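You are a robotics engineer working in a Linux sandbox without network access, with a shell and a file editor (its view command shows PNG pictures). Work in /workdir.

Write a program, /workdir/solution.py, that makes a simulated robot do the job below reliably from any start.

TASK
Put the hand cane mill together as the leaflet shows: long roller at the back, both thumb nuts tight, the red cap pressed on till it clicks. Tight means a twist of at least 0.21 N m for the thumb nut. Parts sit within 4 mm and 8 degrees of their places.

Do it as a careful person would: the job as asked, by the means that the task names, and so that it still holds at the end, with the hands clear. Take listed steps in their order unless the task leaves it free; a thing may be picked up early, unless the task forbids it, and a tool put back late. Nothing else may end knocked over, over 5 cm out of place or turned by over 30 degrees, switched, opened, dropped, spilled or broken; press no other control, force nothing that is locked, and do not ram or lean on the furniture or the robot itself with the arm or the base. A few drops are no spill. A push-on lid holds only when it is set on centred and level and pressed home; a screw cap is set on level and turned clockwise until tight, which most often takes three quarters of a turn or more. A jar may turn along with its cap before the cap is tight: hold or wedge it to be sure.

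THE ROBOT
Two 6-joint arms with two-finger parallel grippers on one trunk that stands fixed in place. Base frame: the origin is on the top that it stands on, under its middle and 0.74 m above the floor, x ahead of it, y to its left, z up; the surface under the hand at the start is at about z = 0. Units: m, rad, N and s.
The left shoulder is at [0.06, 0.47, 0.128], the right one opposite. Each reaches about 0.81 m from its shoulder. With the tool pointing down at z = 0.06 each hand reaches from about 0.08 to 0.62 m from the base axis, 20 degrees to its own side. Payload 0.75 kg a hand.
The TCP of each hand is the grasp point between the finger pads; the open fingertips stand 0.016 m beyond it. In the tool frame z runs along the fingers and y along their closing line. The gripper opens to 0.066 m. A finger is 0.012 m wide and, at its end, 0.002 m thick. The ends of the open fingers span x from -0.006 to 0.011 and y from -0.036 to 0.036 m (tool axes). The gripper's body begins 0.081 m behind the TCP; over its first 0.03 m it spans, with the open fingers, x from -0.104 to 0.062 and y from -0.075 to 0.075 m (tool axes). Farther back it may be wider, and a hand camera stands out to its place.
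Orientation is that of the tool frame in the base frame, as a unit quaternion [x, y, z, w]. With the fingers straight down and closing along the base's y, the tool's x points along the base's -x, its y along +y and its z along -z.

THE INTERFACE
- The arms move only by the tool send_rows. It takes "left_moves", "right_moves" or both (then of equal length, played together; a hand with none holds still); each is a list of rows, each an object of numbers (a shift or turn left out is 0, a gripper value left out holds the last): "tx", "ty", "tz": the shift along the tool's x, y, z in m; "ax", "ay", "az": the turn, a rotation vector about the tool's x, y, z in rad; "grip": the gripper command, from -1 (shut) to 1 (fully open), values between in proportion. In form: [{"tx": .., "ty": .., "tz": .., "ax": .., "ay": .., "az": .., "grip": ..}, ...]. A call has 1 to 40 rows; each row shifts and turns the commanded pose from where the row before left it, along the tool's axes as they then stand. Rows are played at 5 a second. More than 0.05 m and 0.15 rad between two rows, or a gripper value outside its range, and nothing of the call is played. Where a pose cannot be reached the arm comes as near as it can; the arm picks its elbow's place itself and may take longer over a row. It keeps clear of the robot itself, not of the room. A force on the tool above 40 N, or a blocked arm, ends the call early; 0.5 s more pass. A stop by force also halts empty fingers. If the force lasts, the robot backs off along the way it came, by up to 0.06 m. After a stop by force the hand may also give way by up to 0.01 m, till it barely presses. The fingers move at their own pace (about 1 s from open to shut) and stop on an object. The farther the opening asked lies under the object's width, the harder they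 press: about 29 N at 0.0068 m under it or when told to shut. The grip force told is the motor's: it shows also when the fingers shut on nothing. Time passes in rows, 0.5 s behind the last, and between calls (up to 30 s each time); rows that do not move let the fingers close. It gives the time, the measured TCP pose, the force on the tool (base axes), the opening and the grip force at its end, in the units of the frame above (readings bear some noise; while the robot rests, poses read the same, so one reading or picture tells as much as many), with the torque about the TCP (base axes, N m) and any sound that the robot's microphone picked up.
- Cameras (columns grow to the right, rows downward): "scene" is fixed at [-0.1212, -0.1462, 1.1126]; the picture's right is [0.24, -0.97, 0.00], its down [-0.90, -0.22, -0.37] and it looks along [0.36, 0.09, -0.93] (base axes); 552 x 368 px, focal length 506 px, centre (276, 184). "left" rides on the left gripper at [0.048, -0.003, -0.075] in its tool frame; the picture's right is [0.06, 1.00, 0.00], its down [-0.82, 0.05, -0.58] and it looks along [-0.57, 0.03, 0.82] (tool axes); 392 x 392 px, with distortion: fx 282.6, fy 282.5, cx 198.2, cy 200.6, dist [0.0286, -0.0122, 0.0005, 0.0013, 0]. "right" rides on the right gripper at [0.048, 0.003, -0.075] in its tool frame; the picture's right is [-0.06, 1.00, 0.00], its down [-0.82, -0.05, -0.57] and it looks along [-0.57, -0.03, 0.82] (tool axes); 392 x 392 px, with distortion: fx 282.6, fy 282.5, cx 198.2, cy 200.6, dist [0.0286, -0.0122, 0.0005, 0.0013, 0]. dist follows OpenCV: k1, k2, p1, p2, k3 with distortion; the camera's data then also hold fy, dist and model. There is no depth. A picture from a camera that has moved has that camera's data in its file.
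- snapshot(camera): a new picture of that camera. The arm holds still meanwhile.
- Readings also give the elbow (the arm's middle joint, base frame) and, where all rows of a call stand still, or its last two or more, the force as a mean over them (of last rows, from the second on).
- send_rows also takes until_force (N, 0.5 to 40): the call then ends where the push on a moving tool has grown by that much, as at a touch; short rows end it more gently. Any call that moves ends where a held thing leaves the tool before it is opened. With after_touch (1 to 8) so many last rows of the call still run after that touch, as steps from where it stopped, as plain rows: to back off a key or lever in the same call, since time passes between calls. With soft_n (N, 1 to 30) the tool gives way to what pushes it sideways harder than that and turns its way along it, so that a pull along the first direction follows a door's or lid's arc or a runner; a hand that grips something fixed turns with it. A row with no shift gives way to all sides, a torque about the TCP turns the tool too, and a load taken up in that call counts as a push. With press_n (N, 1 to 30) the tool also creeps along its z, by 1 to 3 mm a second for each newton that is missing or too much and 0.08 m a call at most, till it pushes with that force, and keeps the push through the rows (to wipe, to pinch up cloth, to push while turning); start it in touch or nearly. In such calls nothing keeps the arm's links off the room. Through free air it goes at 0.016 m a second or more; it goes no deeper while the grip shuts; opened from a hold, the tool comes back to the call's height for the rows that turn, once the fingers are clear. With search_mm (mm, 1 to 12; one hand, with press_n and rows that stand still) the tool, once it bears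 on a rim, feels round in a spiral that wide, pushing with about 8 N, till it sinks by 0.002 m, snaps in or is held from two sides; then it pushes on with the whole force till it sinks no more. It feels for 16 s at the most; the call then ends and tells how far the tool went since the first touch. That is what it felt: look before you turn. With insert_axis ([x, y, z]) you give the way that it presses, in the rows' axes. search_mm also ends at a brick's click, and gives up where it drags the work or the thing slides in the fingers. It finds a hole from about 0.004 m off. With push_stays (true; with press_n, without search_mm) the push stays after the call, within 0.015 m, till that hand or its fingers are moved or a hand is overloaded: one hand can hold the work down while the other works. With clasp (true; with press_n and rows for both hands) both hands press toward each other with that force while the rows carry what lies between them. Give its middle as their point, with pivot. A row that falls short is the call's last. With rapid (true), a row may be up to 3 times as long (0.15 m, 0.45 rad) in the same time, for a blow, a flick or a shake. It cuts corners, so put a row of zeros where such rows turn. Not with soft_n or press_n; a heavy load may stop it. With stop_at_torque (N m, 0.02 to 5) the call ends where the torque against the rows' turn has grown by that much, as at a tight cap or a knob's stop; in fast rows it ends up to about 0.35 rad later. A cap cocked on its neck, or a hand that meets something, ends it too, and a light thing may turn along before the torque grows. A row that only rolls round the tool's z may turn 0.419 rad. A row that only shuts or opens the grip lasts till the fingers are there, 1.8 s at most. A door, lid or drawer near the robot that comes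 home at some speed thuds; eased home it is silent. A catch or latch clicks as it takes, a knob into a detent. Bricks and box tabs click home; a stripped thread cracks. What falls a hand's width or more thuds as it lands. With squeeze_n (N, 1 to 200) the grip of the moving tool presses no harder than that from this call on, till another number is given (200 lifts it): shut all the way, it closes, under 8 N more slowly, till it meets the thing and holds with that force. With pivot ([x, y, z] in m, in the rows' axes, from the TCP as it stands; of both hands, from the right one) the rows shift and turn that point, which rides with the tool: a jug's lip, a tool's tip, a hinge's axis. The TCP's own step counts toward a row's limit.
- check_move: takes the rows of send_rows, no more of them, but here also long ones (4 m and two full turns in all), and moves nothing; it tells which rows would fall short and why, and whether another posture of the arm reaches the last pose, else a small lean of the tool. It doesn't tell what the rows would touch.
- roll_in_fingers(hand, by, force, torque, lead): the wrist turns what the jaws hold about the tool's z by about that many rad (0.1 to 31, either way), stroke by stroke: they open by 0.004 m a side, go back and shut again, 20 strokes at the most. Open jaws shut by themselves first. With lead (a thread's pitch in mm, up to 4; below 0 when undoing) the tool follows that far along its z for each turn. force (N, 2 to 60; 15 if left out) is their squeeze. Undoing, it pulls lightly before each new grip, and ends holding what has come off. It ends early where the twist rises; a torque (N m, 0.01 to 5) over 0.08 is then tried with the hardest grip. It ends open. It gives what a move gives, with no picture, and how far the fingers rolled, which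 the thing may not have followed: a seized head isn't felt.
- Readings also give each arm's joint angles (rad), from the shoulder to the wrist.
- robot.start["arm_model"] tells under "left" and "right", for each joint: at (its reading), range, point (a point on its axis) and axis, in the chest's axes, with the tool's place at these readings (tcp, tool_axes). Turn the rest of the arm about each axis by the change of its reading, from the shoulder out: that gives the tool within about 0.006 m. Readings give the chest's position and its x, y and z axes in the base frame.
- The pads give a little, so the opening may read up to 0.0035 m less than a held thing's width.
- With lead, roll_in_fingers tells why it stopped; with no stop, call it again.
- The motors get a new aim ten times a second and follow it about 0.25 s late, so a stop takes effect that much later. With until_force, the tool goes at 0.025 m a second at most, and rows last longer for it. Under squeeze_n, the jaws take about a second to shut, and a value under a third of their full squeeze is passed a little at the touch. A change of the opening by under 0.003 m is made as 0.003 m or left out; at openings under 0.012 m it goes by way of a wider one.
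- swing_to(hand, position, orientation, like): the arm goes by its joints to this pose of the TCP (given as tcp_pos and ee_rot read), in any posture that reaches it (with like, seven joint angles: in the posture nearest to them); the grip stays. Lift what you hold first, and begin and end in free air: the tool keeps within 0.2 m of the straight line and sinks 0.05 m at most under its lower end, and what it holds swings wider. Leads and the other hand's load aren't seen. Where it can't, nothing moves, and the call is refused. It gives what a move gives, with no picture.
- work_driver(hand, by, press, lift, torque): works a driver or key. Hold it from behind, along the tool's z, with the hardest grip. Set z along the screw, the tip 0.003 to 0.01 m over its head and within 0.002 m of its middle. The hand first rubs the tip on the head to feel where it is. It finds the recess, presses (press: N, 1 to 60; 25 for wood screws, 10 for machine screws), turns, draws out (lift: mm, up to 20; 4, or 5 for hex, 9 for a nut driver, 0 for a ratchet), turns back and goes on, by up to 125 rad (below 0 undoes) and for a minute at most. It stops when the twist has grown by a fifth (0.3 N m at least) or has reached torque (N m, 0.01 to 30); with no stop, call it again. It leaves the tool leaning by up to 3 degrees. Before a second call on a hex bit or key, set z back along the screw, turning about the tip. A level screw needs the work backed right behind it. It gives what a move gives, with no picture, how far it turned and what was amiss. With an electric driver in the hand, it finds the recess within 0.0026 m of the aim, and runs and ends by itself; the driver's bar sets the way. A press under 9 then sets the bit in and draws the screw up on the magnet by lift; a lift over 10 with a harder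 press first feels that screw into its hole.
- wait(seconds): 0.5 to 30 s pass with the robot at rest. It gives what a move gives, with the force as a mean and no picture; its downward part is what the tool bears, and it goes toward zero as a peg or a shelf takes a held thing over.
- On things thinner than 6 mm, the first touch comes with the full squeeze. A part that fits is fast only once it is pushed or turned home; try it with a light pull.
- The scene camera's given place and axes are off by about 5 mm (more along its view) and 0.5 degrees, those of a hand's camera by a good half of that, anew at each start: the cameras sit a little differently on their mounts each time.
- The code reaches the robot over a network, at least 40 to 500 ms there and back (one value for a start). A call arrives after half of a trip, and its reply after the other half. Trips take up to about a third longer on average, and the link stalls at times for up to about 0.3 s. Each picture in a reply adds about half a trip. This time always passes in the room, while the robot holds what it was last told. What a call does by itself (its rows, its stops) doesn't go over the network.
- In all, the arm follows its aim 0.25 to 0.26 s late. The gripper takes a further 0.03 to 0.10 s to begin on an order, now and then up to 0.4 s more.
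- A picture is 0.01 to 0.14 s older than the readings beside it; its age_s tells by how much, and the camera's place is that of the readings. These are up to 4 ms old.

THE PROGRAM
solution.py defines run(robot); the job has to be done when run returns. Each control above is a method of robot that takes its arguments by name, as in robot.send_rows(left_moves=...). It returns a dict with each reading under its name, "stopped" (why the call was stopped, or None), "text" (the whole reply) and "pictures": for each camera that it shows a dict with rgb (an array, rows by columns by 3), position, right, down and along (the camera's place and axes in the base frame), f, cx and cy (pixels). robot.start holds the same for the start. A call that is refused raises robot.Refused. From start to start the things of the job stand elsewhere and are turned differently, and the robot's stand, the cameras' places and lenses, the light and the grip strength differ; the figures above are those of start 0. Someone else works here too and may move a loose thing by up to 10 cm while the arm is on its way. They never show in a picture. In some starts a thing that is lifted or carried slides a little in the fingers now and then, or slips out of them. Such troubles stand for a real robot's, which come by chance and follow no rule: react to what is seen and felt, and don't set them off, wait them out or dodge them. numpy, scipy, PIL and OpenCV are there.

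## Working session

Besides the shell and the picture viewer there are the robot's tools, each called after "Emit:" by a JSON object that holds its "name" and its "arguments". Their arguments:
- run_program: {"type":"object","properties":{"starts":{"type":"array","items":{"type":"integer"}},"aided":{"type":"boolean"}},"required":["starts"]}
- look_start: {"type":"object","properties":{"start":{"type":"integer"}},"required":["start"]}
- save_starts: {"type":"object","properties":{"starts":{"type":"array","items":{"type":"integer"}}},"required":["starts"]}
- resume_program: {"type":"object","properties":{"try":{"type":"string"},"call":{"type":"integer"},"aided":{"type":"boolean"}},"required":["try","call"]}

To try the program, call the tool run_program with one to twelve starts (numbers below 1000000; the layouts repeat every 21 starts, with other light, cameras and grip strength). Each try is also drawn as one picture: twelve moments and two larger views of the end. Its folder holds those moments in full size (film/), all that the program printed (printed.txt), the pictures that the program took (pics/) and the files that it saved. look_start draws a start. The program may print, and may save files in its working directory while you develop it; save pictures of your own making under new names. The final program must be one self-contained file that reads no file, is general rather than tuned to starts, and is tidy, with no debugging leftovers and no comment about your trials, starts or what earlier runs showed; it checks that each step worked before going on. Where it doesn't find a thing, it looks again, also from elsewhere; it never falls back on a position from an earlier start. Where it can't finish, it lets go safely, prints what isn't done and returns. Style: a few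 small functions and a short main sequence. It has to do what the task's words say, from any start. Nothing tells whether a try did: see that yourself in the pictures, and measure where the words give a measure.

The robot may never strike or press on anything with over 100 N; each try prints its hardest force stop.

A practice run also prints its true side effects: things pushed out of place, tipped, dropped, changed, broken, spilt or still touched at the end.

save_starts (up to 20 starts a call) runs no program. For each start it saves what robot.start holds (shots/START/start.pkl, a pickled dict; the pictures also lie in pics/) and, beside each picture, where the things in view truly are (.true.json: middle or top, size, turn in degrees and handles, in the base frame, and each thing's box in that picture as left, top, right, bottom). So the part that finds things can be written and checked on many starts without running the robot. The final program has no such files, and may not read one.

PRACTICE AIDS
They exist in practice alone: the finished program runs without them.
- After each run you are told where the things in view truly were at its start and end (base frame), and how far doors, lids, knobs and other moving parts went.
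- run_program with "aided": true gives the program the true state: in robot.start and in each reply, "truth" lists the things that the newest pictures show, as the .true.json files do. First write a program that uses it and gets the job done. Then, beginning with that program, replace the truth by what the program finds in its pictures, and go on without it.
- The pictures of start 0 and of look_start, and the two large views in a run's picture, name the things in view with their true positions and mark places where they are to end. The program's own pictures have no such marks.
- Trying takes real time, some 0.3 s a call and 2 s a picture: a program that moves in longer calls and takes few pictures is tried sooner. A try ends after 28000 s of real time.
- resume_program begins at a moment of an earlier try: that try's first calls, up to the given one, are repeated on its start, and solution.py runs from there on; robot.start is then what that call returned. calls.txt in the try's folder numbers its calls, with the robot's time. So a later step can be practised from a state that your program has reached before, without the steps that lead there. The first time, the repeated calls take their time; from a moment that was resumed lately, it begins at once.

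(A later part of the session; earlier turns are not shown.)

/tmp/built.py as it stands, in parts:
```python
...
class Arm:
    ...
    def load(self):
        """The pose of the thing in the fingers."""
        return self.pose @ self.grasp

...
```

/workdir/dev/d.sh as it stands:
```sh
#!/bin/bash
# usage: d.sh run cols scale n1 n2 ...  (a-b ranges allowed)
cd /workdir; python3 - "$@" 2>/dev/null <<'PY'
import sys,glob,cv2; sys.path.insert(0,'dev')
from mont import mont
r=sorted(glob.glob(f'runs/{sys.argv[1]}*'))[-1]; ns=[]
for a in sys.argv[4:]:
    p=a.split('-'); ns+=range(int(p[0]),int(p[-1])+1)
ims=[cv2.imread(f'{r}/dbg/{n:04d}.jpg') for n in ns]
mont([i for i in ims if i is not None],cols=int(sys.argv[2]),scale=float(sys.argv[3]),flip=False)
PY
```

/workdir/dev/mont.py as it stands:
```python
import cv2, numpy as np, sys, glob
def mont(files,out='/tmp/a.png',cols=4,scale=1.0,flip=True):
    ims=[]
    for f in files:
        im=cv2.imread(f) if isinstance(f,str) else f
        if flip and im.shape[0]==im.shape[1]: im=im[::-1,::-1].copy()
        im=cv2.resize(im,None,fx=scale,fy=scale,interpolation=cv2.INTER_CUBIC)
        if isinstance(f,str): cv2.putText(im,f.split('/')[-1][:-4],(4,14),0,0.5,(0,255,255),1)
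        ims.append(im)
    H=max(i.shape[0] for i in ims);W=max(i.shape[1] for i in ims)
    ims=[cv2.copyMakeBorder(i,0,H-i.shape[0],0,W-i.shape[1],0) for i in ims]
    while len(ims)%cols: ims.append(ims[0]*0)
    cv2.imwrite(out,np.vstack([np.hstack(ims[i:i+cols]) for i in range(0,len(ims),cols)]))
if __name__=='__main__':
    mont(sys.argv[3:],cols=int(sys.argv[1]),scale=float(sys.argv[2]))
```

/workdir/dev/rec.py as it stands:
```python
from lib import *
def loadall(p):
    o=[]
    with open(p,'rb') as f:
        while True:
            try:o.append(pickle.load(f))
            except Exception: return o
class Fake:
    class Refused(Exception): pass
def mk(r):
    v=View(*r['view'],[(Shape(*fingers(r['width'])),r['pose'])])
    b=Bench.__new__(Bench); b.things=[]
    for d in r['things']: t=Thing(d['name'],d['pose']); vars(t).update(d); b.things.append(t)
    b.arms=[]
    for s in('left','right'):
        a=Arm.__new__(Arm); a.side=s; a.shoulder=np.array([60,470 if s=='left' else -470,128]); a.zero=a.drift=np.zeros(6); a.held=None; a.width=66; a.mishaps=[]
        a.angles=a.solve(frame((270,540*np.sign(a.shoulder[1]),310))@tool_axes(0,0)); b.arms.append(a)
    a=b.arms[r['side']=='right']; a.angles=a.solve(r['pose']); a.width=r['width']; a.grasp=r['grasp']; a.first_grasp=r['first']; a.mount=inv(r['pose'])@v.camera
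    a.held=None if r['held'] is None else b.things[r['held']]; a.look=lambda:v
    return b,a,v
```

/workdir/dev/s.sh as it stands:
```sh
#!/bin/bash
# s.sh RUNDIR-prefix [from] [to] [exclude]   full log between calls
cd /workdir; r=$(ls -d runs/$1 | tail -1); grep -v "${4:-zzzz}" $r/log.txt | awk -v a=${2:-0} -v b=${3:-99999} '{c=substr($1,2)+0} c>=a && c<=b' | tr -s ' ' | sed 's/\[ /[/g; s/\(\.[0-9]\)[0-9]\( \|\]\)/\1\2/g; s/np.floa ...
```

```bash
cd /workdir/dev; python3 - <<'E'
from rec import *
d=pickle.load(open(sorted(glob.glob('/workdir/shots/*/start.pkl'))[0],'rb'))
m=d['arm_model']['left']
print([ (j['range']) for j in (m['joints'] if 'joints' in m else m)] if not isinstance(m,str) else m)
for r in sorted(glob.glob('/workdir/runs/04[12]_*')):
    f=sorted(glob.glob(r+'/state/*.pkl'),key=lambda f:int(os.path.basename(f)[:-4]))[-1]
    A,T=pickle.load(open(f,'rb'))
    print(r[-7:],*[np.round(a['zero'],3).tolist() for a in A],[np.round(a['shift']).tolist() for a in A])
E
cat ../src/g_finding.py ../src/h_explore.py
```

```text
# ---------------------------------------------------------------- finding things in pictures

TABLE = (-40, -740), (700, 740)
FAR_SIDE = (520, -400), (690, 400)
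Candidate = namedtuple('Candidate', 'score thing')


def resting_poses(name, tilt, floor):
    """The ways in which a thing may rest on a floor, tilted by so many degrees, with its core over the origin."""
    angles = range(0, 180 if name == 'spacer' else 360, 15) if tilt % 180 else KINDS[name].turns
    return [resting(SHAPES[name], spin(angle * DEG) @ frame(turn=(0, tilt * DEG, 0)), (0, 0, floor)) for angle in angles]


def levelled(shape, pose, rest):
    """A pose with the place and the turn of the first one, and the height and the lean of the second."""
    was, now = apply(rest, shape.core), apply(pose, shape.core)
    return spin(yaw_of(pose @ inv(rest)), (*now[:2], was[2])) @ frame(-was) @ rest


def racked(pose, screens):
    """The pose, raised to the floor of the rack's holes if it stands in the rack."""
    inside = any(shape is SHAPES['rack'] and shape.distance((inv(place) @ pose)[None, :3, 3])[0] < 1 for shape, place in screens)
    return above(pose, RACK_FLOOR * (inside and tilt_of(pose) < 1))


def distances(screens, points, limit):
    """How far each point is from the nearest of the screens, up to a limit."""
    least = np.full(len(points), float(limit))
    for shape, pose in screens:
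        local = apply(inv(pose), points)
        near = length(local - shape.middle) < shape.radius + limit
        least[near] = np.minimum(least[near], shape.distance(local[near]))
    return least


def likely_spots(views, tint, floor, height, spacing, screens, area):
    """Places on a floor that known things don't take up and that show the given tint, if there is one, at a height."""
    spots = np.mgrid[area[0][0]:area[1][0]:spacing, area[0][1]:area[1][1]:spacing, height:height + 1].reshape(3, -1).T
    if floor in DECKS:
        spots = spots[distances(screens, spots - [0, 0, height - floor], 3) < 3]
    if tint != ANY:
        votes = np.zeros(len(spots))
        for view in views:
            seen = view.frames(spots)
            x, y = view.pixels(spots[seen]).round().astype(int).T
            votes[seen] += np.where(view.tints[tint][y, x], 1, -0.5 * view.free[y, x])
        spots = spots[votes > 0]
    margin = 3 if floor in DECKS else 12
    return spots[distances(screens, spots, margin) >= margin] * [1, 1, 0]


def best_views(views, points, screens):
    """Those views that show most of the points from near by."""
    merits = [view.sees(points, screens).mean() / norm(view.camera[:3, 3] - points[0]) for view in views]
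    return [views[i] for i in np.argsort(merits)[::-1][:5] if merits[i] > 0.4 * max(merits)]


def best_spot(views, shape, rest, spots, blur):
    """The score and the pose of the spot at which a shape that rests in a given way meets the most edges."""
    middle, scores, count = spots.mean(0), np.zeros(len(spots)), 10
    for view in views:
        points, _, normals, cues = view.outline(shape, frame(middle) @ rest, 5 * blur)
        scores += view.support(view.pixels(points + (spots - middle)[:, None]), normals, cues, blur).sum(1)
        count += len(points)
    return scores.max() / np.sqrt(count), frame(spots[scores.argmax()]) @ rest


def rough_poses(views, name, tilt, floor, spacing, screens, area):
    """The most promising poses of a thing in an area, three at one place at the most."""
    shape, rests, scored, kept = SHAPES[name], resting_poses(name, tilt, floor), [], []
    core = apply(rests[0], shape.core)
    spots = likely_spots(views, KINDS[name].tint, floor, core[2], spacing, screens, area)
    patches = np.unique(spots // (22 * spacing), axis=0, return_inverse=True)[1].ravel()
    for here in (spots[patches == patch] for patch in set(patches)):
        near = best_views(views, here[::len(here) // 8 + 1] + core, ())
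        scored += [best_spot(near, LOOKS[name], rest, here, min(2.8, 0.4 * spacing)) for rest in rests if near]
    for _, pose in sorted(scored, key=lambda entry: -entry[0]):
        rivals = [other for other in kept if norm(apply(other, shape.core) - apply(pose, shape.core)) < 25]
        if len(kept) < 16 and len(rivals) < 3 and all(abs(gap(pose, other)) @ [1, 1, 1, 20, 20, 20] > 9 for other in rivals):
            kept.append(pose)
    return kept


def evidence(views, shape, pose, screens):
    """How far beyond chance the shape's outline meets edges in the views."""
    support = [view.support(*view.edges(shape, pose, screens, 6)[2:], 1.2) for view in views]
    return sum(map(np.sum, support)) / np.sqrt(10 + sum(map(len, support)))


def candidates(views, name, tilt, floor, screens, area=TABLE):
    """The places at which a thing that rests on a floor at a given tilt fits the views best."""
    shape, lying = SHAPES[name], tilt % 180
    spacing = max(5 if lying else 3, round(shape.radius / 21))
    for rest in rough_poses(views, name, tilt, floor, spacing, screens, area):
        rest, spot = racked(rest, screens), apply(rest, shape.core) * [1, 1, 0]
        near = best_views(views, apply(rest, shape.core) + circle(20, 0, sides=6), screens)
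        if lying:
            spots = spot + np.mgrid[-8:9:2, -8:9:2, :1].reshape(3, -1).T
            rest = max((best_spot(near, shape, spin((end + turn) * DEG) @ frame(-spot) @ rest, spots, 1.2)
                        for end in (0, 180) for turn in (-8, -4, 0, 4, 8)), key=lambda entry: entry[0])[1]
        pose = fit(near, shape, rest, (2 * spacing, 2 * spacing, spacing / 3, .008, .008, .15), frame(apply(rest, shape.core)),
                   spans=(3, 2) if lying else (min(8, spacing + 2), 4, 3, 2), screens=screens).pose
        yield Candidate(evidence(near, shape, pose, screens), Thing(name, levelled(shape, pose, rest)))


def assign(wanted, found):
    """The best candidate for each of the wanted names, no two at one place."""
    places = [[] for _ in wanted]
    for candidate in sorted(found, key=lambda candidate: -candidate.score):
        place = next((place for place in places if place and norm((place[0].thing.middle - candidate.thing.middle)[:2]) < 30), None)
        places.append([candidate]) if place is None else place.append(candidate)
    table = [[next((candidate for candidate in place if candidate.thing.name == name), Candidate(0, None)) for place in places]
             for name in wanted]
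    scores = np.array([[candidate.score for candidate in row] for row in table])
    log('FOUND', *[(wanted[r], round(float(scores[r, c]), 1)) for r, c in zip(*linear_sum_assignment(scores, maximize=True))])
    return [table[row][column] for row, column in zip(*linear_sum_assignment(scores, maximize=True))]


def locate(bench, views, names, area=TABLE):
    """Adds the missing things of the given names to the bench, where they explain the views best."""
    wanted = [name for name in names for _ in range(bench.missing(name))]
    if not wanted:
        return
    screens = [(thing.shape, thing.pose) for thing in bench.things if thing.name in KINDS] + FIXTURES
    found = [candidate for name in set(wanted) for candidate in candidates(views, name, 0, KINDS[name].height, screens, area)]
    weak = {name for name, candidate in zip(wanted, assign(wanted, found)) if candidate.score < 4.7}
    for family in MAY_LIE:
        for name in family & set(wanted) if family & weak else ():
            found += candidates([view.without(screens) for view in views], name, 90, 0, screens)
    bench.things += [candidate.thing for candidate in assign(wanted, found) if candidate.score > 2.7]


# ---------------------------------------------------------------- calibration

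FOOT_POINTS = np.array([(x, y, FLOOR) for x in (-130, 0, 130) for y in (-58, 58)] + [(*stud, 120) for stud in STUDS])
READING_ERRORS = np.array([.04] * 6 + [2] * 3 + [.004] * 2)


def calibrate_camera(arm):
    """Finds where the camera sits on the hand, from the fingertips in its picture."""
    view = arm.look()
    view.screens = []
    tips = Shape(*fingers(arm.width, FINGER[:2]))
    found = fit([view], tips, arm.pose, [3, 3, 4, .004, .004, .004], view.camera, spans=(30, 15, 6, 3, 2, 2))
    arm.mount = inv(found.pose) @ view.camera


def sightings(bench, views, things, span):
    """Where points of the things show: numbers of view and thing, the point on the thing, and its direction in the view."""
    for (v, view), (t, thing) in itertools.product(enumerate(views), enumerate(things)):
        whole = thing is bench.foot
        points = FOOT_POINTS if whole else thing.shape.core[None]
        points = points[view.frames(apply(thing.pose, points))]
        if len(points):
            screens = [(other.shape, other.pose) for other in things if other is not thing]
            found = fit([view], thing.shape, thing.pose, (15, 15, 15, .05, .05, .08) if whole else (15, 15, .1, .001, .001, .1),
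                        start=slide(view, thing.shape, thing.pose, span, screens), screens=screens,
                        spans=(12, 8, 5, 3, 2, 2) if whole else (3, 2, 2))
            if found.quality > 0.5 and found.count > (150 if whole else 20):
                yield from ((v, t, point, unit(apply(inv(view.camera) @ found.pose, point))) for point in points)


def calibrate(bench, views, span):
    """Corrects both arms' readings and the places of the things so that all views agree."""
    things = [thing for thing in bench.things if thing.name in ('foot', *HOLDS)]
    seen = list(sightings(bench, views, things, span))
    if len(seen) < 12:
        raise Trouble('the foot does not show well enough')
    which_view, which_thing, points, rays = map(np.array, zip(*seen))

    def unpack(values):
        errors = dict(zip(bench.arms, values[:22].reshape(2, -1) * READING_ERRORS))
        poses = [spin(turn / 20, thing.middle + [20 * x, 20 * y, 0]) @ frame(-thing.middle) @ thing.pose
                 for thing, (x, y, turn) in zip(things, values[22:].reshape(-1, 3))]
        return errors, np.array([view.arm.camera(view.angles, errors[view.arm]) for view in views]), np.array(poses)

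    def misfit(values):
        _, cameras, poses = unpack(values)
        relative = inv(cameras)[which_view] @ poses[which_thing]
        expected = unit(np.einsum('nij,nj->ni', relative[:, :3, :3], points) + relative[:, :3, 3])
        return np.r_[(expected - rays)[:, :2].ravel() / 0.0015, values]

    errors, cameras, poses = unpack(least_squares(misfit, np.zeros(22 + 3 * len(things)), loss='soft_l1', ftol=1e-3).x)
    for arm in bench.arms:
        arm.correct(errors[arm])
    for view, camera in zip(views, cameras):
        view.camera = camera
    for thing, pose in zip(things, poses):
        thing.pose = pose
    log('CAL', len(seen), [(arm.zero / DEG, arm.shift) for arm in bench.arms])


# ---------------------------------------------------------------- looking over the table

SURVEY = np.array([(220, 640, 0), (380, 620, 0), (300, 540, 0), (460, 460, 0), (400, 380, 0), (440, 280, 0), (300, 300, 0),
                   (360, 160, 0), (300, 0, 0), (140, 220, 0), (100, 140, 0)])
OFFSETS = (0, 0, 0), (70, 40, 0), (-60, -50, 0)
SQUARE_END = Shape(Solid(np.r_[square(9.9, 93), square(9.9, 104)]))
LONG_END = Shape(Solid(np.r_[square(9.9, 106), square(9.9, 128)]), rod((3.4, 128.5), (3.4, 137.7), (1.8, 140)))


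@contextmanager
def keeping_high(bench):
    """Keeps the hands above anything that may stand on the table."""
    for arm in bench.arms:
        bench.lift(arm, 165)
    slab = Thing('unexplored', frame())
    bench.things.append(slab)
    try:
        yield
    finally:
        bench.things.remove(slab)


def overview(bench):
    for arm in bench.arms:
        bench.park(arm)
    picture = bench.robot.snapshot(camera='scene')['pictures']['scene']
    return View(picture, camera_pose(picture), [body for arm in bench.arms for body in arm.bodies(arm.joints)])


def look_at(bench, arm, targets):
    return tour(bench, arm, [goal for target in targets for goal in itertools.islice(viewpoints(bench, arm, target, (330, 380)), 1)])


def survey(bench, arm, offset):
    return look_at(bench, arm, (SURVEY + offset) * [1, np.sign(arm.shoulder[1]), 1])


def look_round(bench, arm, target, distances, count):
    return tour(bench, arm, varied(arm, viewpoints(bench, arm, target, distances), count))


def tell_rollers(bench):
    """Looks closely at the rollers to tell which is the long one, and which way round those that lie are."""
    rollers, lengths = [thing for thing in bench.loose() if thing.name in ROLLERS], []
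    for roller in rollers:
        ends = [roller.pose, end_for_end(roller.shape, roller.pose)][:1 + roller.lying]
        screens, scores = bench.standing(roller), np.zeros((len(ends), 2))
        for view in look_round(bench, bench.nearest(roller.middle), roller.middle + 20 * roller.pose[:3, 2], (190, 240, 290), 3):
            for row, end in zip(scores, ends):
                pose = refit(view, SHAPES['short roller'], end, 8, (3, 3, 1, .01, .01, .03), screens).pose
                row += [max(evidence([view], shape, turned, screens) for turned in turns(pose, 22.5, 90))
                        for shape in (SQUARE_END, LONG_END)]
        best = (scores[:, 0] + scores[:, 1].clip(0)).argmax()
        log('ROLLER', roller.name, roller.middle, scores.ravel())
        roller.pose = ends[best]
        lengths.append(scores[best, 1])
    for k, roller in enumerate(rollers):
        roller.name = ROLLERS[int(k == np.argmax(lengths))]


def find_foot(bench, whole):
    """Finds the foot roughly: in the fixed camera's picture, or else in single pictures of the hands' cameras."""
    locate(bench, [whole], ['foot'])
    for offset in OFFSETS:
        if bench.missing('foot'):
            views = [view for arm in bench.arms for view in survey(bench, arm, offset)]
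            found = [candidate for view in views for candidate in candidates([view], 'foot', 0, 0, FIXTURES) if candidate.score > 5]
            if found:
                bench.things.append(max(found, key=lambda candidate: candidate.score).thing)
                calibrate(bench, views, 55)


def look_ahead(bench, arm):
    """A picture of the table's far side."""
    target = np.r_[np.mean(FAR_SIDE, 0), 110]
    return tour(bench, arm, [viewpoint(arm, target, 490, bearing(arm, target), 1.1)])


def explore(bench):
    """Calibrates the arms and their cameras, and finds everything on the table."""
    for arm in bench.arms:
        calibrate_camera(arm)
        arm.rezero()
    with keeping_high(bench):
        whole = overview(bench)
        find_foot(bench, whole)
        views = [view for arm in bench.arms for view in look_ahead(bench, arm)
                 + look_round(bench, arm, bench.foot.middle, (260, 310, 360, 420), 6) + survey(bench, arm, OFFSETS[0])]
        calibrate(bench, views, 40)
        locate(bench, [whole, *views], ['leaflet'], FAR_SIDE)
        bench.things += [Thing('wall', thing.pose @ frame((225, 0, 0))) for thing in bench.things if thing.name == 'leaflet']
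        log('LEAFLET', [(thing.pose[:2, 3], yaw_of(thing.pose) / DEG) for thing in bench.things if thing.name == 'leaflet'])
        locate(bench, views, [name for name, kind in KINDS.items() if kind.tint != ANY])
        calibrate(bench, views, 14)
        locate(bench, views, KINDS)
        for offset in OFFSETS[1:]:
            if any(map(bench.missing, KINDS)):
                views += [view for arm in bench.arms for view in survey(bench, arm, offset)]
                locate(bench, views, KINDS)
    tell_rollers(bench)
    bench.things += [Thing('plate rest', above(plate.pose, -plate.bottom)) for plate in bench.loose('plate')]
    bench.things += [Thing(name, frame((300, 0, 0)), lost=True) for name in HOLDS for _ in range(bench.missing(name))]


# ---------------------------------------------------------------- finding what has fallen or been moved

def attitudes(shape, pose):
    """Poses round the given one, and round that turned end for end, with the shape's core at the origin."""
    step = min(np.pi / 8, 9 / shape.radius)
    wobbles = [frame(turn=ring * step * np.array([np.cos(way), np.sin(way), 0])) for ring in range(5)
               for way in np.linspace(0, 2 * np.pi, round(2 * np.pi * np.sin(ring * step) / step) or 1, endpoint=False)]
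    return [frame(-apply(end, shape.core)) @ end @ frame(shape.core) @ wobble @ frame(-shape.core)
            for end in (pose, end_for_end(shape, pose)) for wobble in wobbles]


def settle(views, shape, guess, screens):
    """The pose near a guess that fits close views best, however the shape lies."""
    spots, fits = apply(guess, shape.core) + np.mgrid[-12:13:3, -12:13:3, -15:10:4].reshape(3, -1).T, []
    for _, pose in sorted((best_spot(views, shape, attitude, spots, 2.5) for attitude in attitudes(shape, guess)),
                          key=lambda entry: -entry[0])[:14]:
        pose = fit(views, shape, pose, (4, 4, 4, .2, .2, .2), frame(apply(pose, shape.core)), spans=(7, 5, 3, 3, 2), screens=screens).pose
        each = [fit([view], shape, pose, (1, 1, 1, .01, .01, .01), spans=(3, 2), screens=screens) for view in views]
        count = sum(found.count for found in each)
        fits.append(Fit(pose, sum(found.quality * found.count for found in each) / (count + 20), count))
    return max(fits, key=lambda found: found.quality)


def examine(bench, thing, screens):
    """Looks at a thing from close by and from several sides to settle its pose. False if it isn't there."""
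    views = look_round(bench, bench.nearest(thing.middle), thing.middle, (190, 240, 290), 4)
    if len(views) < 2:
        return False
    found = settle(views, thing.shape, thing.pose, screens)
    log('EXAMINE', thing.name, thing.middle, round(found.quality, 2), found.count, apply(found.pose, thing.shape.core), round(tilt_of(found.pose) / DEG))
    thing.pose = end_for_end(thing.shape, found.pose) if thing.name in ROLLERS and tilt_of(found.pose) > 2.3 else found.pose
    if KINDS[thing.name].turns is ROUND:
        thing.pose = thing.pose @ spin(np.arctan2(-thing.pose[2, 1], -thing.pose[2, 0]))
    return found.quality > 0.45


def searches(bench, spot):
    """More and more pictures, with the area that they cover: first round a spot, then of the whole table."""
    with keeping_high(bench):
        views = look_at(bench, bench.nearest(spot), [spot, *spot + circle(75, 0, sides=4)])
    yield views, (spot - 150, spot + 150)
    for offset in OFFSETS:
        with keeping_high(bench):
            views += [view for arm in bench.arms for view in survey(bench, arm, offset)]
        yield views, TABLE


def look_again(bench, thing):
    """Finds a thing that isn't where it was, on the table or on the mill."""
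    whole, tried = thing is bench.foot, []
    screens = [(other.shape, other.pose) for other in bench.things
               if other.name in KINDS and not (other.lost or whole and other.fitted)] + FIXTURES
    rests = list(itertools.product(FALLEN.get(thing.name, [0]), {0, KINDS[thing.name].height, *DECKS * (not whole)}))
    for views, area in searches(bench, thing.middle * [1, 1, 0]):
        found = [candidate for rest in rests for candidate in candidates(views, thing.name, *rest, screens, area)]
        enough = len(tried) + 3
        for score, guess in sorted(found, key=lambda candidate: -candidate.score):
            if score > 2.7 and len(tried) < enough and all(norm(guess.middle - other) > 20 for other in tried):
                log('CANDIDATE', round(score, 1), guess.middle, round(tilt_of(guess.pose) / DEG))
                tried.append(guess.middle)
                if whole:
                    bench.move_mill(guess.pose)
                thing.pose = guess.pose
                if whole or examine(bench, thing, screens):
                    thing.lost = thing.known = False
                    return
    raise Lost('the %s does not show anywhere' % thing.name)Traceback (most recent call last):
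  File "<stdin>", line 4, in <module>
TypeError: string indices must be integers, not 'str'
```

```bash
cd /workdir/dev; python3 - <<'E'
from rec import *
d=pickle.load(open(sorted(glob.glob('/workdir/shots/*/start.pkl'))[0],'rb'))
m=d['arm_model']['left']
print(str(m)[:1500])
for r in sorted(glob.glob('/workdir/runs/04[12]_*')):
    f=sorted(glob.glob(r+'/state/*.pkl'),key=lambda f:int(os.path.basename(f)[:-4]))[-1]
    A,T=pickle.load(open(f,'rb'))
    print(r[-7:],*[np.round(a['zero'],3).tolist() for a in A],[np.round(a['shift']).tolist() for a in A])
E
```

```text
{'at': [1.10113, 0.58853, 0.0, 0.73129, 0.00035, 1.83836, 1.09764], 'range': [[-3.05433, 3.05433], [-1.81514, 1.22173], [0.0, 0.0], [0.03491, 3.10669], [-3.05433, 3.05433], [-1.8326, 2.19911], [-3.05433, 3.05433]], 'point': [[0.06, 0.47, -0.048], [0.06, 0.47, 0.0], [0.06, 0.47, 0.0], [0.1578, 0.2773, 0.2165], [0.2455, 0.1046, 0.2662], [0.2893, 0.0182, 0.291], [0.2885, 0.0197, 0.1863]], 'axis': [[0.0, 0.0, -1.0], [0.8917, 0.4526, 0.0], [0.0, 0.0, 0.0], [0.8917, 0.4526, 0.0], [-0.4384, 0.8638, -0.2484], [0.8918, 0.4525, -0.0003], [0.0078, -0.0147, 0.9999]], 'slides': [False, False, False, False, False, False, False], 'tcp': [0.2878, 0.0211, 0.0913], 'tool_axes': [[-1.0, 0.0028, 0.007], [0.0029, 0.9999, 0.0147], [-0.007, 0.0147, -0.9999]]}
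start36 [-0.012, 0.006, -0.008, -0.015, -0.029, -0.006] [-0.016, -0.006, 0.017, 0.014, -0.006, -0.029] [[-0.0, 2.0, -4.0], [0.0, -2.0, -1.0]]
start37 [0.007, -0.006, -0.004, -0.053, -0.055, -0.011] [-0.003, -0.004, 0.003, -0.02, -0.029, -0.014] [[-0.0, 2.0, -2.0], [-0.0, -2.0, -3.0]]
start38 [-0.053, 0.006, -0.002, 0.139, -0.006, -0.004] [-0.013, 0.003, 0.006, 0.011, 0.032, 0.014] [[-0.0, -2.0, -4.0], [0.0, 1.0, 1.0]]
start39 [0.018, -0.002, 0.001, -0.03, 0.003, 0.018] [0.001, -0.005, -0.003, 0.025, -0.037, -0.015] [[-0.0, 2.0, -3.0], [-0.0, -2.0, -3.0]]
start40 [-0.028, 0.001, -0.001, 0.033, -0.051, 0.018] [0.008, 0.001, 0.001, -0.073, 0.014, 0.001] [[-0.0, -0.0, -3.0], [0.0, 0.0, -2.0]]
start41 [-0.003, 0.001, 0.001, 0.023, 0.006, 0.023] [0.003, -0.007, -0.0, 0.008, -0.02, 0.044] [[-0.0, 1.0, -1.0], [-0.0, -1.0, -3.0]]
start42 [0.017, -0.006, 0.01, 0.0, 0.032, -0.024] [-0.0, 0.004, -0.007, 0.049, -0.038, -0.005] [[0.0, 2.0, 0.0], [-0.0, -2.0, -3.0]]
start43 [-0.013, -0.001, 0.011, 0.037, -0.026, -0.05] [0.001, 0.0, -0.01, 0.0, 0.003, 0.004] [[0.0, -0.0, -2.0], [0.0, 0.0, -5.0]]
start45 [0.019, -0.0, 0.009, -0.052, -0.008, -0.002] [0.009, 0.001, -0.0, -0.011, -0.013, -0.03] [[0.0, 1.0, -2.0], [-0.0, -1.0, -3.0]]
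start47 [0.01, -0.006, -0.002, -0.049, -0.017, 0.078] [-0.019, -0.011, 0.006, 0.046, -0.011, -0.02] [[-0.0, 2.0, -3.0], [0.0, -2.0, -3.0]]
start49 [-0.014, 0.006, -0.007, 0.042, -0.004, -0.055] [-0.0, -0.004, 0.009, -0.008, -0.013, -0.001] [[-0.0, -1.0, -3.0], [0.0, 1.0, 0.0]]
start50 [0.005, -0.003, 0.002, -0.014, 0.011, -0.002] [-0.007, 0.003, 0.009, 0.03, -0.007, -0.047] [[-0.0, 2.0, -1.0], [-0.0, -2.0, -0.0]]
start51 [0.019, -0.01, -0.001, -0.03, 0.037, -0.036] [0.006, 0.002, 0.002, 0.009, -0.01, -0.053] [[0.0, 1.0, -5.0], [0.0, -1.0, -2.0]]
start52 [-0.006, -0.008, 0.002, 0.001, -0.015, 0.006] [0.001, -0.0, 0.0, -0.019, 0.011, 0.02] [[0.0, 0.0, -3.0], [0.0, -0.0, -3.0]]
start53 [0.014, -0.002, -0.004, -0.046, 0.022, 0.063] [-0.01, -0.008, -0.001, 0.046, 0.013, -0.009] [[0.0, 4.0, -2.0], [-0.0, -4.0, -4.0]]
start54 [0.006, -0.004, 0.009, -0.009, 0.004, 0.007] [-0.002, -0.002, 0.004, 0.021, -0.012, 0.003] [[0.0, 1.0, -2.0], [0.0, -1.0, -3.0]]
start55 [0.034, -0.013, 0.016, -0.105, -0.031, -0.02] [-0.018, -0.012, -0.003, 0.046, 0.006, -0.018] [[0.0, 4.0, 2.0], [0.0, -3.0, -3.0]]
start56 [0.004, -0.002, 0.003, -0.028, 0.027, 0.035] [-0.011, -0.008, 0.003, 0.024, 0.048, 0.053] [[0.0, 2.0, -2.0], [0.0, -2.0, -2.0]]
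start57 [-0.01, 0.007, -0.012, -0.016, -0.026, -0.001] [-0.015, -0.006, 0.015, 0.014, -0.004, -0.026] [[-0.0, 2.0, -4.0], [0.0, -2.0, -2.0]]
start58 [0.008, -0.009, 0.006, -0.054, -0.063, -0.01] [-0.001, -0.005, 0.001, -0.021, -0.026, -0.012] [[-0.0, 2.0, -1.0], [-0.0, -2.0, -4.0]]
start59 [-0.054, 0.002, -0.001, 0.139, -0.004, -0.005] [-0.011, 0.0, 0.007, 0.01, 0.034, 0.015] [[-0.0, -2.0, -5.0], [0.0, 2.0, -1.0]]
start60 [0.018, -0.001, -0.004, -0.03, 0.006, 0.019] [0.001, -0.004, 0.0, 0.025, -0.039, -0.016] [[0.0, 2.0, -4.0], [-0.0, -2.0, -2.0]]
start61 [-0.028, 0.001, -0.006, 0.033, -0.046, 0.019] [0.009, 0.001, 0.003, -0.072, 0.013, 0.002] [[-0.0, -1.0, -4.0], [0.0, 1.0, -2.0]]
start62 [0.0, 0.004, 0.009, 0.019, -0.005, 0.028] [0.002, -0.007, -0.006, 0.008, -0.014, 0.041] [[0.0, 1.0, 4.0], [0.0, -1.0, -5.0]]
```

```bash
cd /workdir; for c in 136 301 360 545; do W=170 dev/s.sh 042_start58 $((c-16)) $((c+0)) ' at \[' | tail -9; echo; done; W=170 dev/s.sh 042_start62 880 1090 ' at \[\|MILL\|SEEN'
```

```text
c132 #8 stirred 3
c133 #9 MILL 0.7 413 [-0.1 0.2 -0.0 0.0 0.1 0.0]
c133 #9 LOAD cup 0.8 [-1. 0.1 -0.3 -0.0 6.4 -0.2] 30.4
c133 #10 SEEN [1.7 -1.5 10.1 3.0 4.0 0.2]
c133 #10 PECK cup [0. 0.] stuck [1.7 -1.6 10.1] 
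c136 #11 MILL 0.7 386 [0.1 -0.2 -0.0 0.0 -0. -0.1]
c136 #11 LOAD cup 0.8 [0.7 -0.1 -1.1 0.2 1.4 -1.1] 30.4
c136 #12 SEEN [-2.9 2.9 16.2 0.6 2.0 1.1]
c136 #12 TROUBLE the cup has shifted too far in the fingers

c289 #59 stirred 1.2
c293 #59 stirred 1.8
c295 #59 stirred 2.4
c298 #59 stirred 3
c301 #60 MILL 0.8 1069 [0.2 0.2 -0.2 0.0 -0.1 -0.0]
c301 #60 LOAD bush 0.6 [0.1 0.2 -0.8 -0.2 11.0 1.5] 30.2
c301 #61 SEEN [0.4 1.9 11.8 9.5 -3.9 -1.6]
c301 #61 TROUBLE the bush has shifted too far in the fingers

c354 #72 stirred 1.2
c355 #72 stirred 1.8
c356 #72 stirred 2.4
c358 #72 stirred 3
c360 #73 MILL 0.8 580 [0.6 0.3 0.4 -0.1 -0.1 0.1]
c360 #73 alt 0.3 0.9 [0.6 -0.2 -5.2 -0.5 -37.9 -0.9]
c360 #73 LOAD bush 0.9 [0.5 -0.3 -4.3 -0.5 -37.5 -0.7] 30.2
c360 #74 SEEN [3.5 5.4 10.7 30.6 -17.9 1.3]
c360 #74 TROUBLE the bush has shifted too far in the fingers

c545 #115 MILL 0.9 136 [-0.5 1.6 0.4 0.2 0.0 0.1]
c545 #115 LOAD short roller 0.8 [-0.0 0.0 -0.1 -0.1 2.5 0.3] 9.5
c545 #116 SEEN [-0.9 -1.7 2.8 -0.0 0.7 -0.3]
c545 #116 TROUBLE the short roller has shifted too far in the fingers

c882 #186 LOAD gear 0.8 [-0.0 0.0 -0.0 -0.0 -0.1 -0.0] 51.7
c894 #188 LOAD gear 0.8 [0.0 -0.0 -0. 0. 0.2 -0.0] 51.7
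c894 #189 PECK gear [0. 0.] IN [0.3 -0.2 1.0] 
c897 #191 RESULT gear 0.8 [-0.2 -0.1 0.9 0.0 -0.1 -0.0] None
c897 #191 ===== gear t1726 cpu148
c897 #191 PLAN gear right 8.5 lean 0 [491.6 -373.5 5.9 ]
c900 #191 SIGHT gear 0.0 266 [1.0 -0.0 0.0]
c900 #192 TROUBLE the gear is not where it should be
c911 #192 CANDIDATE 8.1 [359.6 -431.3 25.5 ] 90
c919 #196 EXAMINE gear [359.6 -431.3 25.5 ] 0.4 545 [357.6 -432.1 13.1 ] 92
c919 #196 CANDIDATE 7.8 [361.7 -354.9 25.5 ] 90
c928 #200 EXAMINE gear [361.7 -354.9 25.5 ] 0.3 508 [356.3 -360.4 10.2] 39
c928 #200 CANDIDATE 6.6 [363.6 -333.8 25.5 ] 90
c937 #204 EXAMINE gear [363.6 -333.8 25.5 ] 0.3 512 [356.8 -344.8 10.6] 39
c984 #204 CANDIDATE 7.4 [242.0 -236.5 25.5 ] 90
c992 #208 EXAMINE gear [242.0 -236.5 25.5 ] 0.3 383 [240.0 -228.0 30.3] 90
c992 #208 CANDIDATE 6.3 [241.1 -230.3 55.5 ] 90
c1001 #212 EXAMINE gear [241.1 -230.3 55.5 ] 0.3 400 [239.4 -235.8 38.8] 90
c1001 #212 CANDIDATE 6.0 [147.7 539.8 25.5 ] 90
c1012 #216 EXAMINE gear [147.7 539.8 25.5 ] 0.3 186 [134.5 548.7 14.1] 94
c1058 #216 CANDIDATE 7.8 [359.6 -376.7 25.5 ] 90
c1066 #220 EXAMINE gear [359.6 -376.7 25.5 ] 0.4 439 [360.4 -366.1 10.5] 112
c1066 #220 ===== gear t2242 cpu297
c1066 #220 TROUBLE no way to take the gear to its place
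c1077 #220 CANDIDATE 6.8 [353.4 -431.2 25.5 ] 90
c1085 #224 EXAMINE gear [353.4 -431.2 25.5 ] 0.4 532 [354.9 -431.8 11.0] 92
c1085 #224 CANDIDATE 5.4 [484.3 -281.1 55.5 ] 90
```

```bash
cd /workdir; W=170 dev/s.sh 042_start62 1085 1130 ' at \[\|MILL\|SEEN' | head -30; ls runs/042_start62 runs/042_start62/pics | head -30; grep -n "snapshot" runs/042_start62/calls.txt | awk -F'[: ]' '{print}' | awk '$0 ~ /(^|[^0-9])(89[0-9]|90[0-9]|91[0-2])[^0-9]/' | head -20
```

```text
c1085 #224 EXAMINE gear [353.4 -431.2 25.5 ] 0.4 532 [354.9 -431.8 11.0] 92
c1085 #224 CANDIDATE 5.4 [484.3 -281.1 55.5 ] 90
c1094 #228 EXAMINE gear [484.3 -281.1 55.5 ] 0.3 569 [477.9 -275.9 64.9] 99
c1094 #228 CANDIDATE 4.7 [423.8 -326.8 5.9 ] 0
c1103 #232 EXAMINE gear [423.8 -326.8 5.9 ] 0.7 556 [424.9 -326.5 5.0] 2
c1103 #232 ===== gear t2366 cpu319
c1103 #232 PLAN gear right 13.7 lean 12 [424.9 -326.5 5.0]
c1106 #232 SIGHT gear 0.8 273 [-0.0 -0.0 0.9 ]
c1106 #232 SQUARE [1.3 2.5 1.1]
c1106 #233 PLAN gear right 12.7 lean 12 [424.8 -326.5 5.9]
c1109 #233 SIGHT gear 0.9 274 [-0.3 -0.2 -0.0]
c1112 #234 SIGHT gear 0.9 340 [0.0 -0.2 -0.1]
c1114 #235 SIGHT gear 0.8 383 [0.0 0.4 0.0]
c1114 #236 miss [-0.0 0.3 0.6 0.0 0.7 0.1]
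c1117 #236 LOAD gear 0.8 [-0.9 0.0 -1.0 -0.0 -0.2 0.0] 51.7
c1119 #238 LOAD gear 0.8 [-0.5 -0.0 0.8 -0.0 -0.0 -0.2] 51.7
c1122 #240 LOAD gear 0.8 [0.0 0. -0.0 0.0 0.0 0.0] 51.7
runs/042_start62:
calls.pkl
calls.txt
dbg
examine.pkl
film
film.png
log.txt
pics
printed.txt
solution.py
state
views.pkl

runs/042_start62/pics:
000_left.json
000_left.png
000_right.json
000_right.png
000_scene.json
000_scene.png
001_left.json
001_left.png
003_right.json
003_right.png
010_scene.json
010_scene.png
013_left.json
013_left.png
015_left.json
431:431 907.7 s snapshot
894:894 1721.2 s snapshot
897:897 1725.9 s snapshot
900:900 1733.5 s snapshot
903:903 1742.5 s snapshot
905:905 1745.4 s snapshot
907:907 1748.9 s snapshot
909:909 1751.6 s snapshot
911:911 1753.9 s snapshot
```

```bash
cd /workdir/dev; python3 - <<'E'
import cv2
from mont import mont
R='/workdir/runs/042_start62/pics/'
mont([cv2.imread(R+f'{n}_right.png') for n in (900,903,905,907,909,911)],cols=3,scale=1.2,flip=True)
E
```

```text
[ WARN:0@0.007] global loadsave.cpp:275 findDecoder imread_('/workdir/runs/042_start62/pics/900_right.png'): can't open/read file: check file path/integrity
[ WARN:0@0.007] global loadsave.cpp:275 findDecoder imread_('/workdir/runs/042_start62/pics/903_right.png'): can't open/read file: check file path/integrity
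[ WARN:0@0.013] global loadsave.cpp:275 findDecoder imread_('/workdir/runs/042_start62/pics/907_right.png'): can't open/read file: check file path/integrity
[ WARN:0@0.013] global loadsave.cpp:275 findDecoder imread_('/workdir/runs/042_start62/pics/909_right.png'): can't open/read file: check file path/integrity
[ WARN:0@0.013] global loadsave.cpp:275 findDecoder imread_('/workdir/runs/042_start62/pics/911_right.png'): can't open/read file: check file path/integrity
Traceback (most recent call last):
  File "<stdin>", line 4, in <module>
  File "/workdir/dev/mont.py", line 6, in mont
    if flip and im.shape[0]==im.shape[1]: im=im[::-1,::-1].copy()
                ^^^^^^^^
AttributeError: 'NoneType' object has no attribute 'shape'
```

View /tmp/a.png

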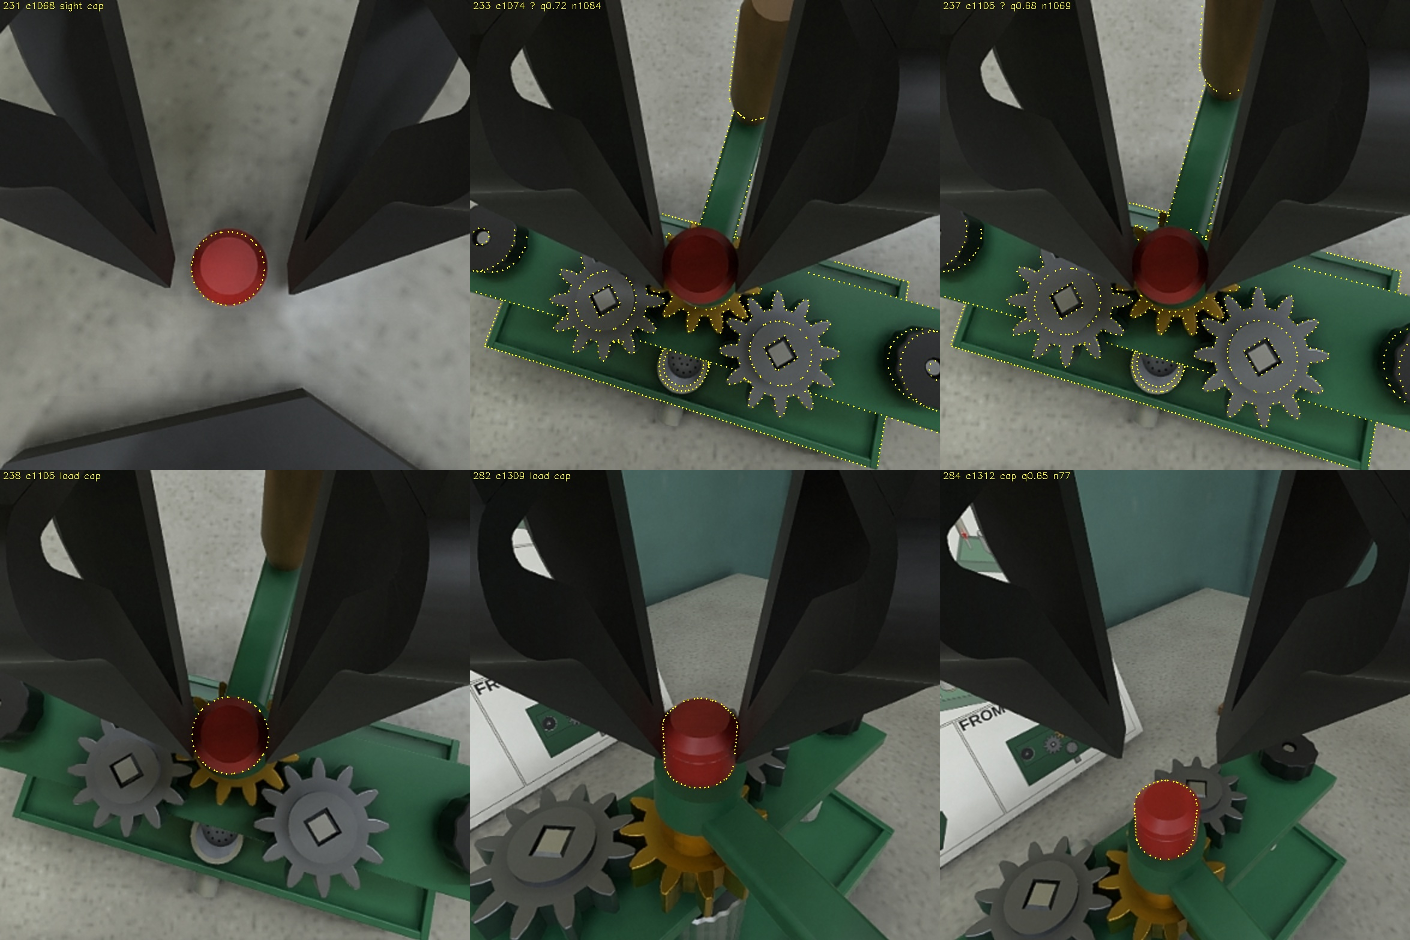

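```bash
cd /workdir; dev/d.sh 042_start62 4 0.45 192 193 195 197 201 205 209 213 217 225 229 231; ls runs/042_start62/pics | tr '\n' ' ' | grep -o "9[0-9][0-9]_[a-z]*.png" | head
```

```text
905_right.png
919_right.png
922_right.png
925_right.png
928_right.png
931_right.png
933_right.png
936_right.png
939_right.png
942_right.png
```

View /tmp/a.png

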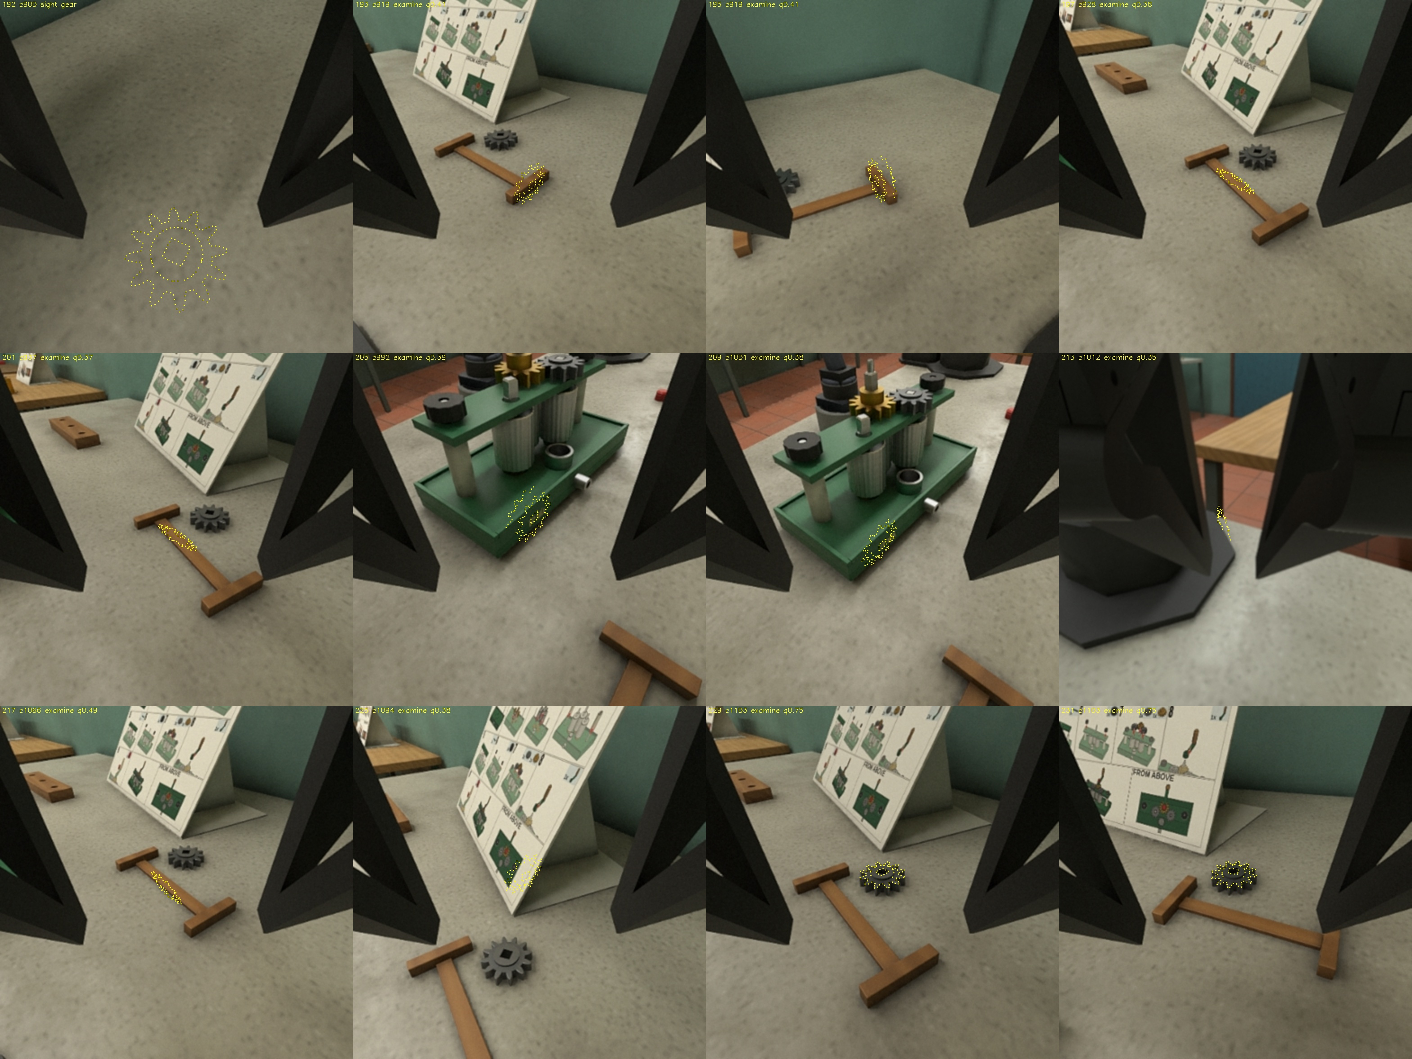

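```bash
cd /workdir; for r in runs/03[4-9]_* runs/04*; do [ -f $r/log.txt ] && grep -h "CANDIDATE\|EXAMINE" $r/log.txt | tr -s ' ' | sed 's/\[ /[/g; s/ \]/]/g' | awk -v r=${r:5} '/CANDIDATE/{s=$4; t=$NF} /EXAMINE/{print r, $1, "score",s,"tilt",t, substr($0,index($0,"EXAMINE")+8)}'; done | grep -v "041_start39\|042_start62" | cut -c1-150
```

```text
040_start33 c547 score 14.5 tilt 0 plate [404.86 -259.14 18.] 0.94 937 [404.76 -259.1 14.03] 1
040_start33 c966 score 3.6 tilt 90 crank [159.88 -8.27 44.] 0.3 286 [161.62 3.7 37.92] 112
040_start33 c976 score 3.4 tilt 90 crank [156.22 36.74 44.] 0.27 288 [159.1 41.31 36.73] 119
040_start33 c984 score 3.1 tilt 90 crank [157.95 16.49 44.] 0.29 204 [157.22 27.79 25.5] 84
040_start33 c1040 score 9.6 tilt 0 crank [219.69 -401.55 3.25] 0.72 788 [220.37 -401.32 0.4] 1
040_start34 c380 score 4.9 tilt 90 long roller [504.48 115.27 22.] 0.62 528 [502.97 116.57 22.15] 90
040_start34 c417 score 7.3 tilt 90 long roller [503.2 154.11 22.] 0.68 801 [503.5 154.98 23.13] 90
040_start34 c699 score 7.6 tilt 0 nut [28.43 -335.78 11.] 0.75 362 [28.47 -334.86 6.92] 2
040_start34 c743 score 7.9 tilt 0 nut [28.63 -335.93 11.] 0.73 364 [28.45 -334.73 6.9] 5
040_start35 c241 score 7.0 tilt 0 bush [503.79 336.45 18.] 0.77 436 [505.43 335.59 15.17] 2
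040_start35 c989 score 3.6 tilt 0 cap [411.61 -55.39 8.5] 0.66 143 [412.95 -54.75 7.29] 5
041_start36 c169 score 7.3 tilt 180 bush [235.09 283.75 4.5] 0.74 385 [235.83 283.56 1.77] 178
041_start36 c294 score 4.9 tilt 69 bush [89.85 92.08 16.55] 0.74 335 [92. 80.69 13.83] 67
041_start36 c949 score 4.6 tilt 90 gear [133.12 -405.65 25.5] 0.47 139 [132.45 -394.95 9.57] 100
041_start36 c1024 score 4.0 tilt 0 gear [210.78 -309.91 5.9] 0.75 614 [211.81 -309.57 3.14] 1
041_start37 c170 score 6.3 tilt 0 bush [147.7 103.08 18.] 0.55 438 [147.25 102.09 15.12] 0
041_start38 c159 score 11.3 tilt 0 bush [2.2 202.46 18.] 0.79 453 [0.55 201.43 14.46] 2
041_start38 c928 score 5.5 tilt 90 gear [123.37 -386.4 25.5] 0.35 181 [112.77 -393.51 8.49] 67
041_start38 c937 score 5.2 tilt 0 gear [232.42 -240.17 5.9] 0.65 579 [232.83 -239.55 3.36] 1
041_start38 c1251 score 5.7 tilt 0 cap [120.87 158.58 8.5] 0.73 141 [120.16 156.7 5.59] 3
041_start43 c998 score 5.6 tilt 0 cap [57.09 181.88 8.5] 0.73 142 [56.43 181.1 6.54] 5
041_start47 c198 score 7.8 tilt 0 bush [-27.44 121.9 18.] 0.75 438 [-27.48 119.33 14.43] 2
041_start49 c922 score 5.8 tilt 0 gear [90.38 -316.45 5.9] 0.68 562 [91.25 -317.41 4.26] 0
041_start50 c972 score 5.8 tilt 0 cap [61.89 171.93 8.5] 0.73 142 [62.09 171.39 6.03] 5
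041_start50 c998 score 5.3 tilt 0 cap [62. 171.89 8.5] 0.75 142 [62.24 171.12 6.06] 5
041_start50 c1024 score 5.5 tilt 0 cap [61.81 172.16 8.5] 0.7 142 [62.71 171.2 5.71] 7
042_start51 c125 score 7.8 tilt 0 cup [567.77 334.9 15.] 0.71 350 [568.83 335.85 15.29] 0
042_start52 c243 score 7.6 tilt 0 bush [365.98 184.74 18.] 0.7 347 [370.81 181.45 3.56] 178
042_start52 c456 score 7.5 tilt 90 long roller [488.27 422.69 22.] 0.65 767 [488.54 422.53 20.71] 91
042_start52 c821 score 5.4 tilt 0 nut [100.48 33.49 11.] 0.73 362 [101.17 29.89 7.12] 0
042_start54 c621 score 7.7 tilt 0 nut [146.75 -191.47 11.] 0.67 391 [146.8 -190.92 7.55] 3
042_start55 c177 score 7.3 tilt 0 cup [84.63 141.42 15.] 0.57 346 [86.8 141.12 11.32] 3
042_start55 c457 score 7.6 tilt 90 long roller [507.9 118.79 22.] 0.59 817 [509.55 119.84 22.25] 90
042_start58 c1089 score 5.5 tilt 0 gear [417.65 -120.05 5.9] 0.79 557 [418.25 -119.86 4.54] 1
042_start58 c1161 score 4.7 tilt 90 gear [515.34 -23.22 25.5] 0.42 257 [515.95 -27.41 25.41] 102
042_start58 c1169 score 3.6 tilt 90 gear [549.52 -135.8 132.5] 0.37 352 [551.17 -135.21 119.52] 96
042_start58 c1178 score 3.5 tilt 0 gear [469.31 -188.98 5.9] 0.63 561 [469.26 -189.18 7.65] 1
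042_start59 c1073 score 4.3 tilt 0 cap [193.14 398.48 8.5] 0.64 140 [195.05 397.22 5.05] 6
042_start60 c593 score 9.5 tilt 0 nut [313.98 -326.33 11.] 0.71 296 [314.54 -326.68 8.94] 3
042_start61 c163 score 7.0 tilt 0 bush [295. 399.04 18.] 0.78 475 [296.85 398.11 14.75] 2
```

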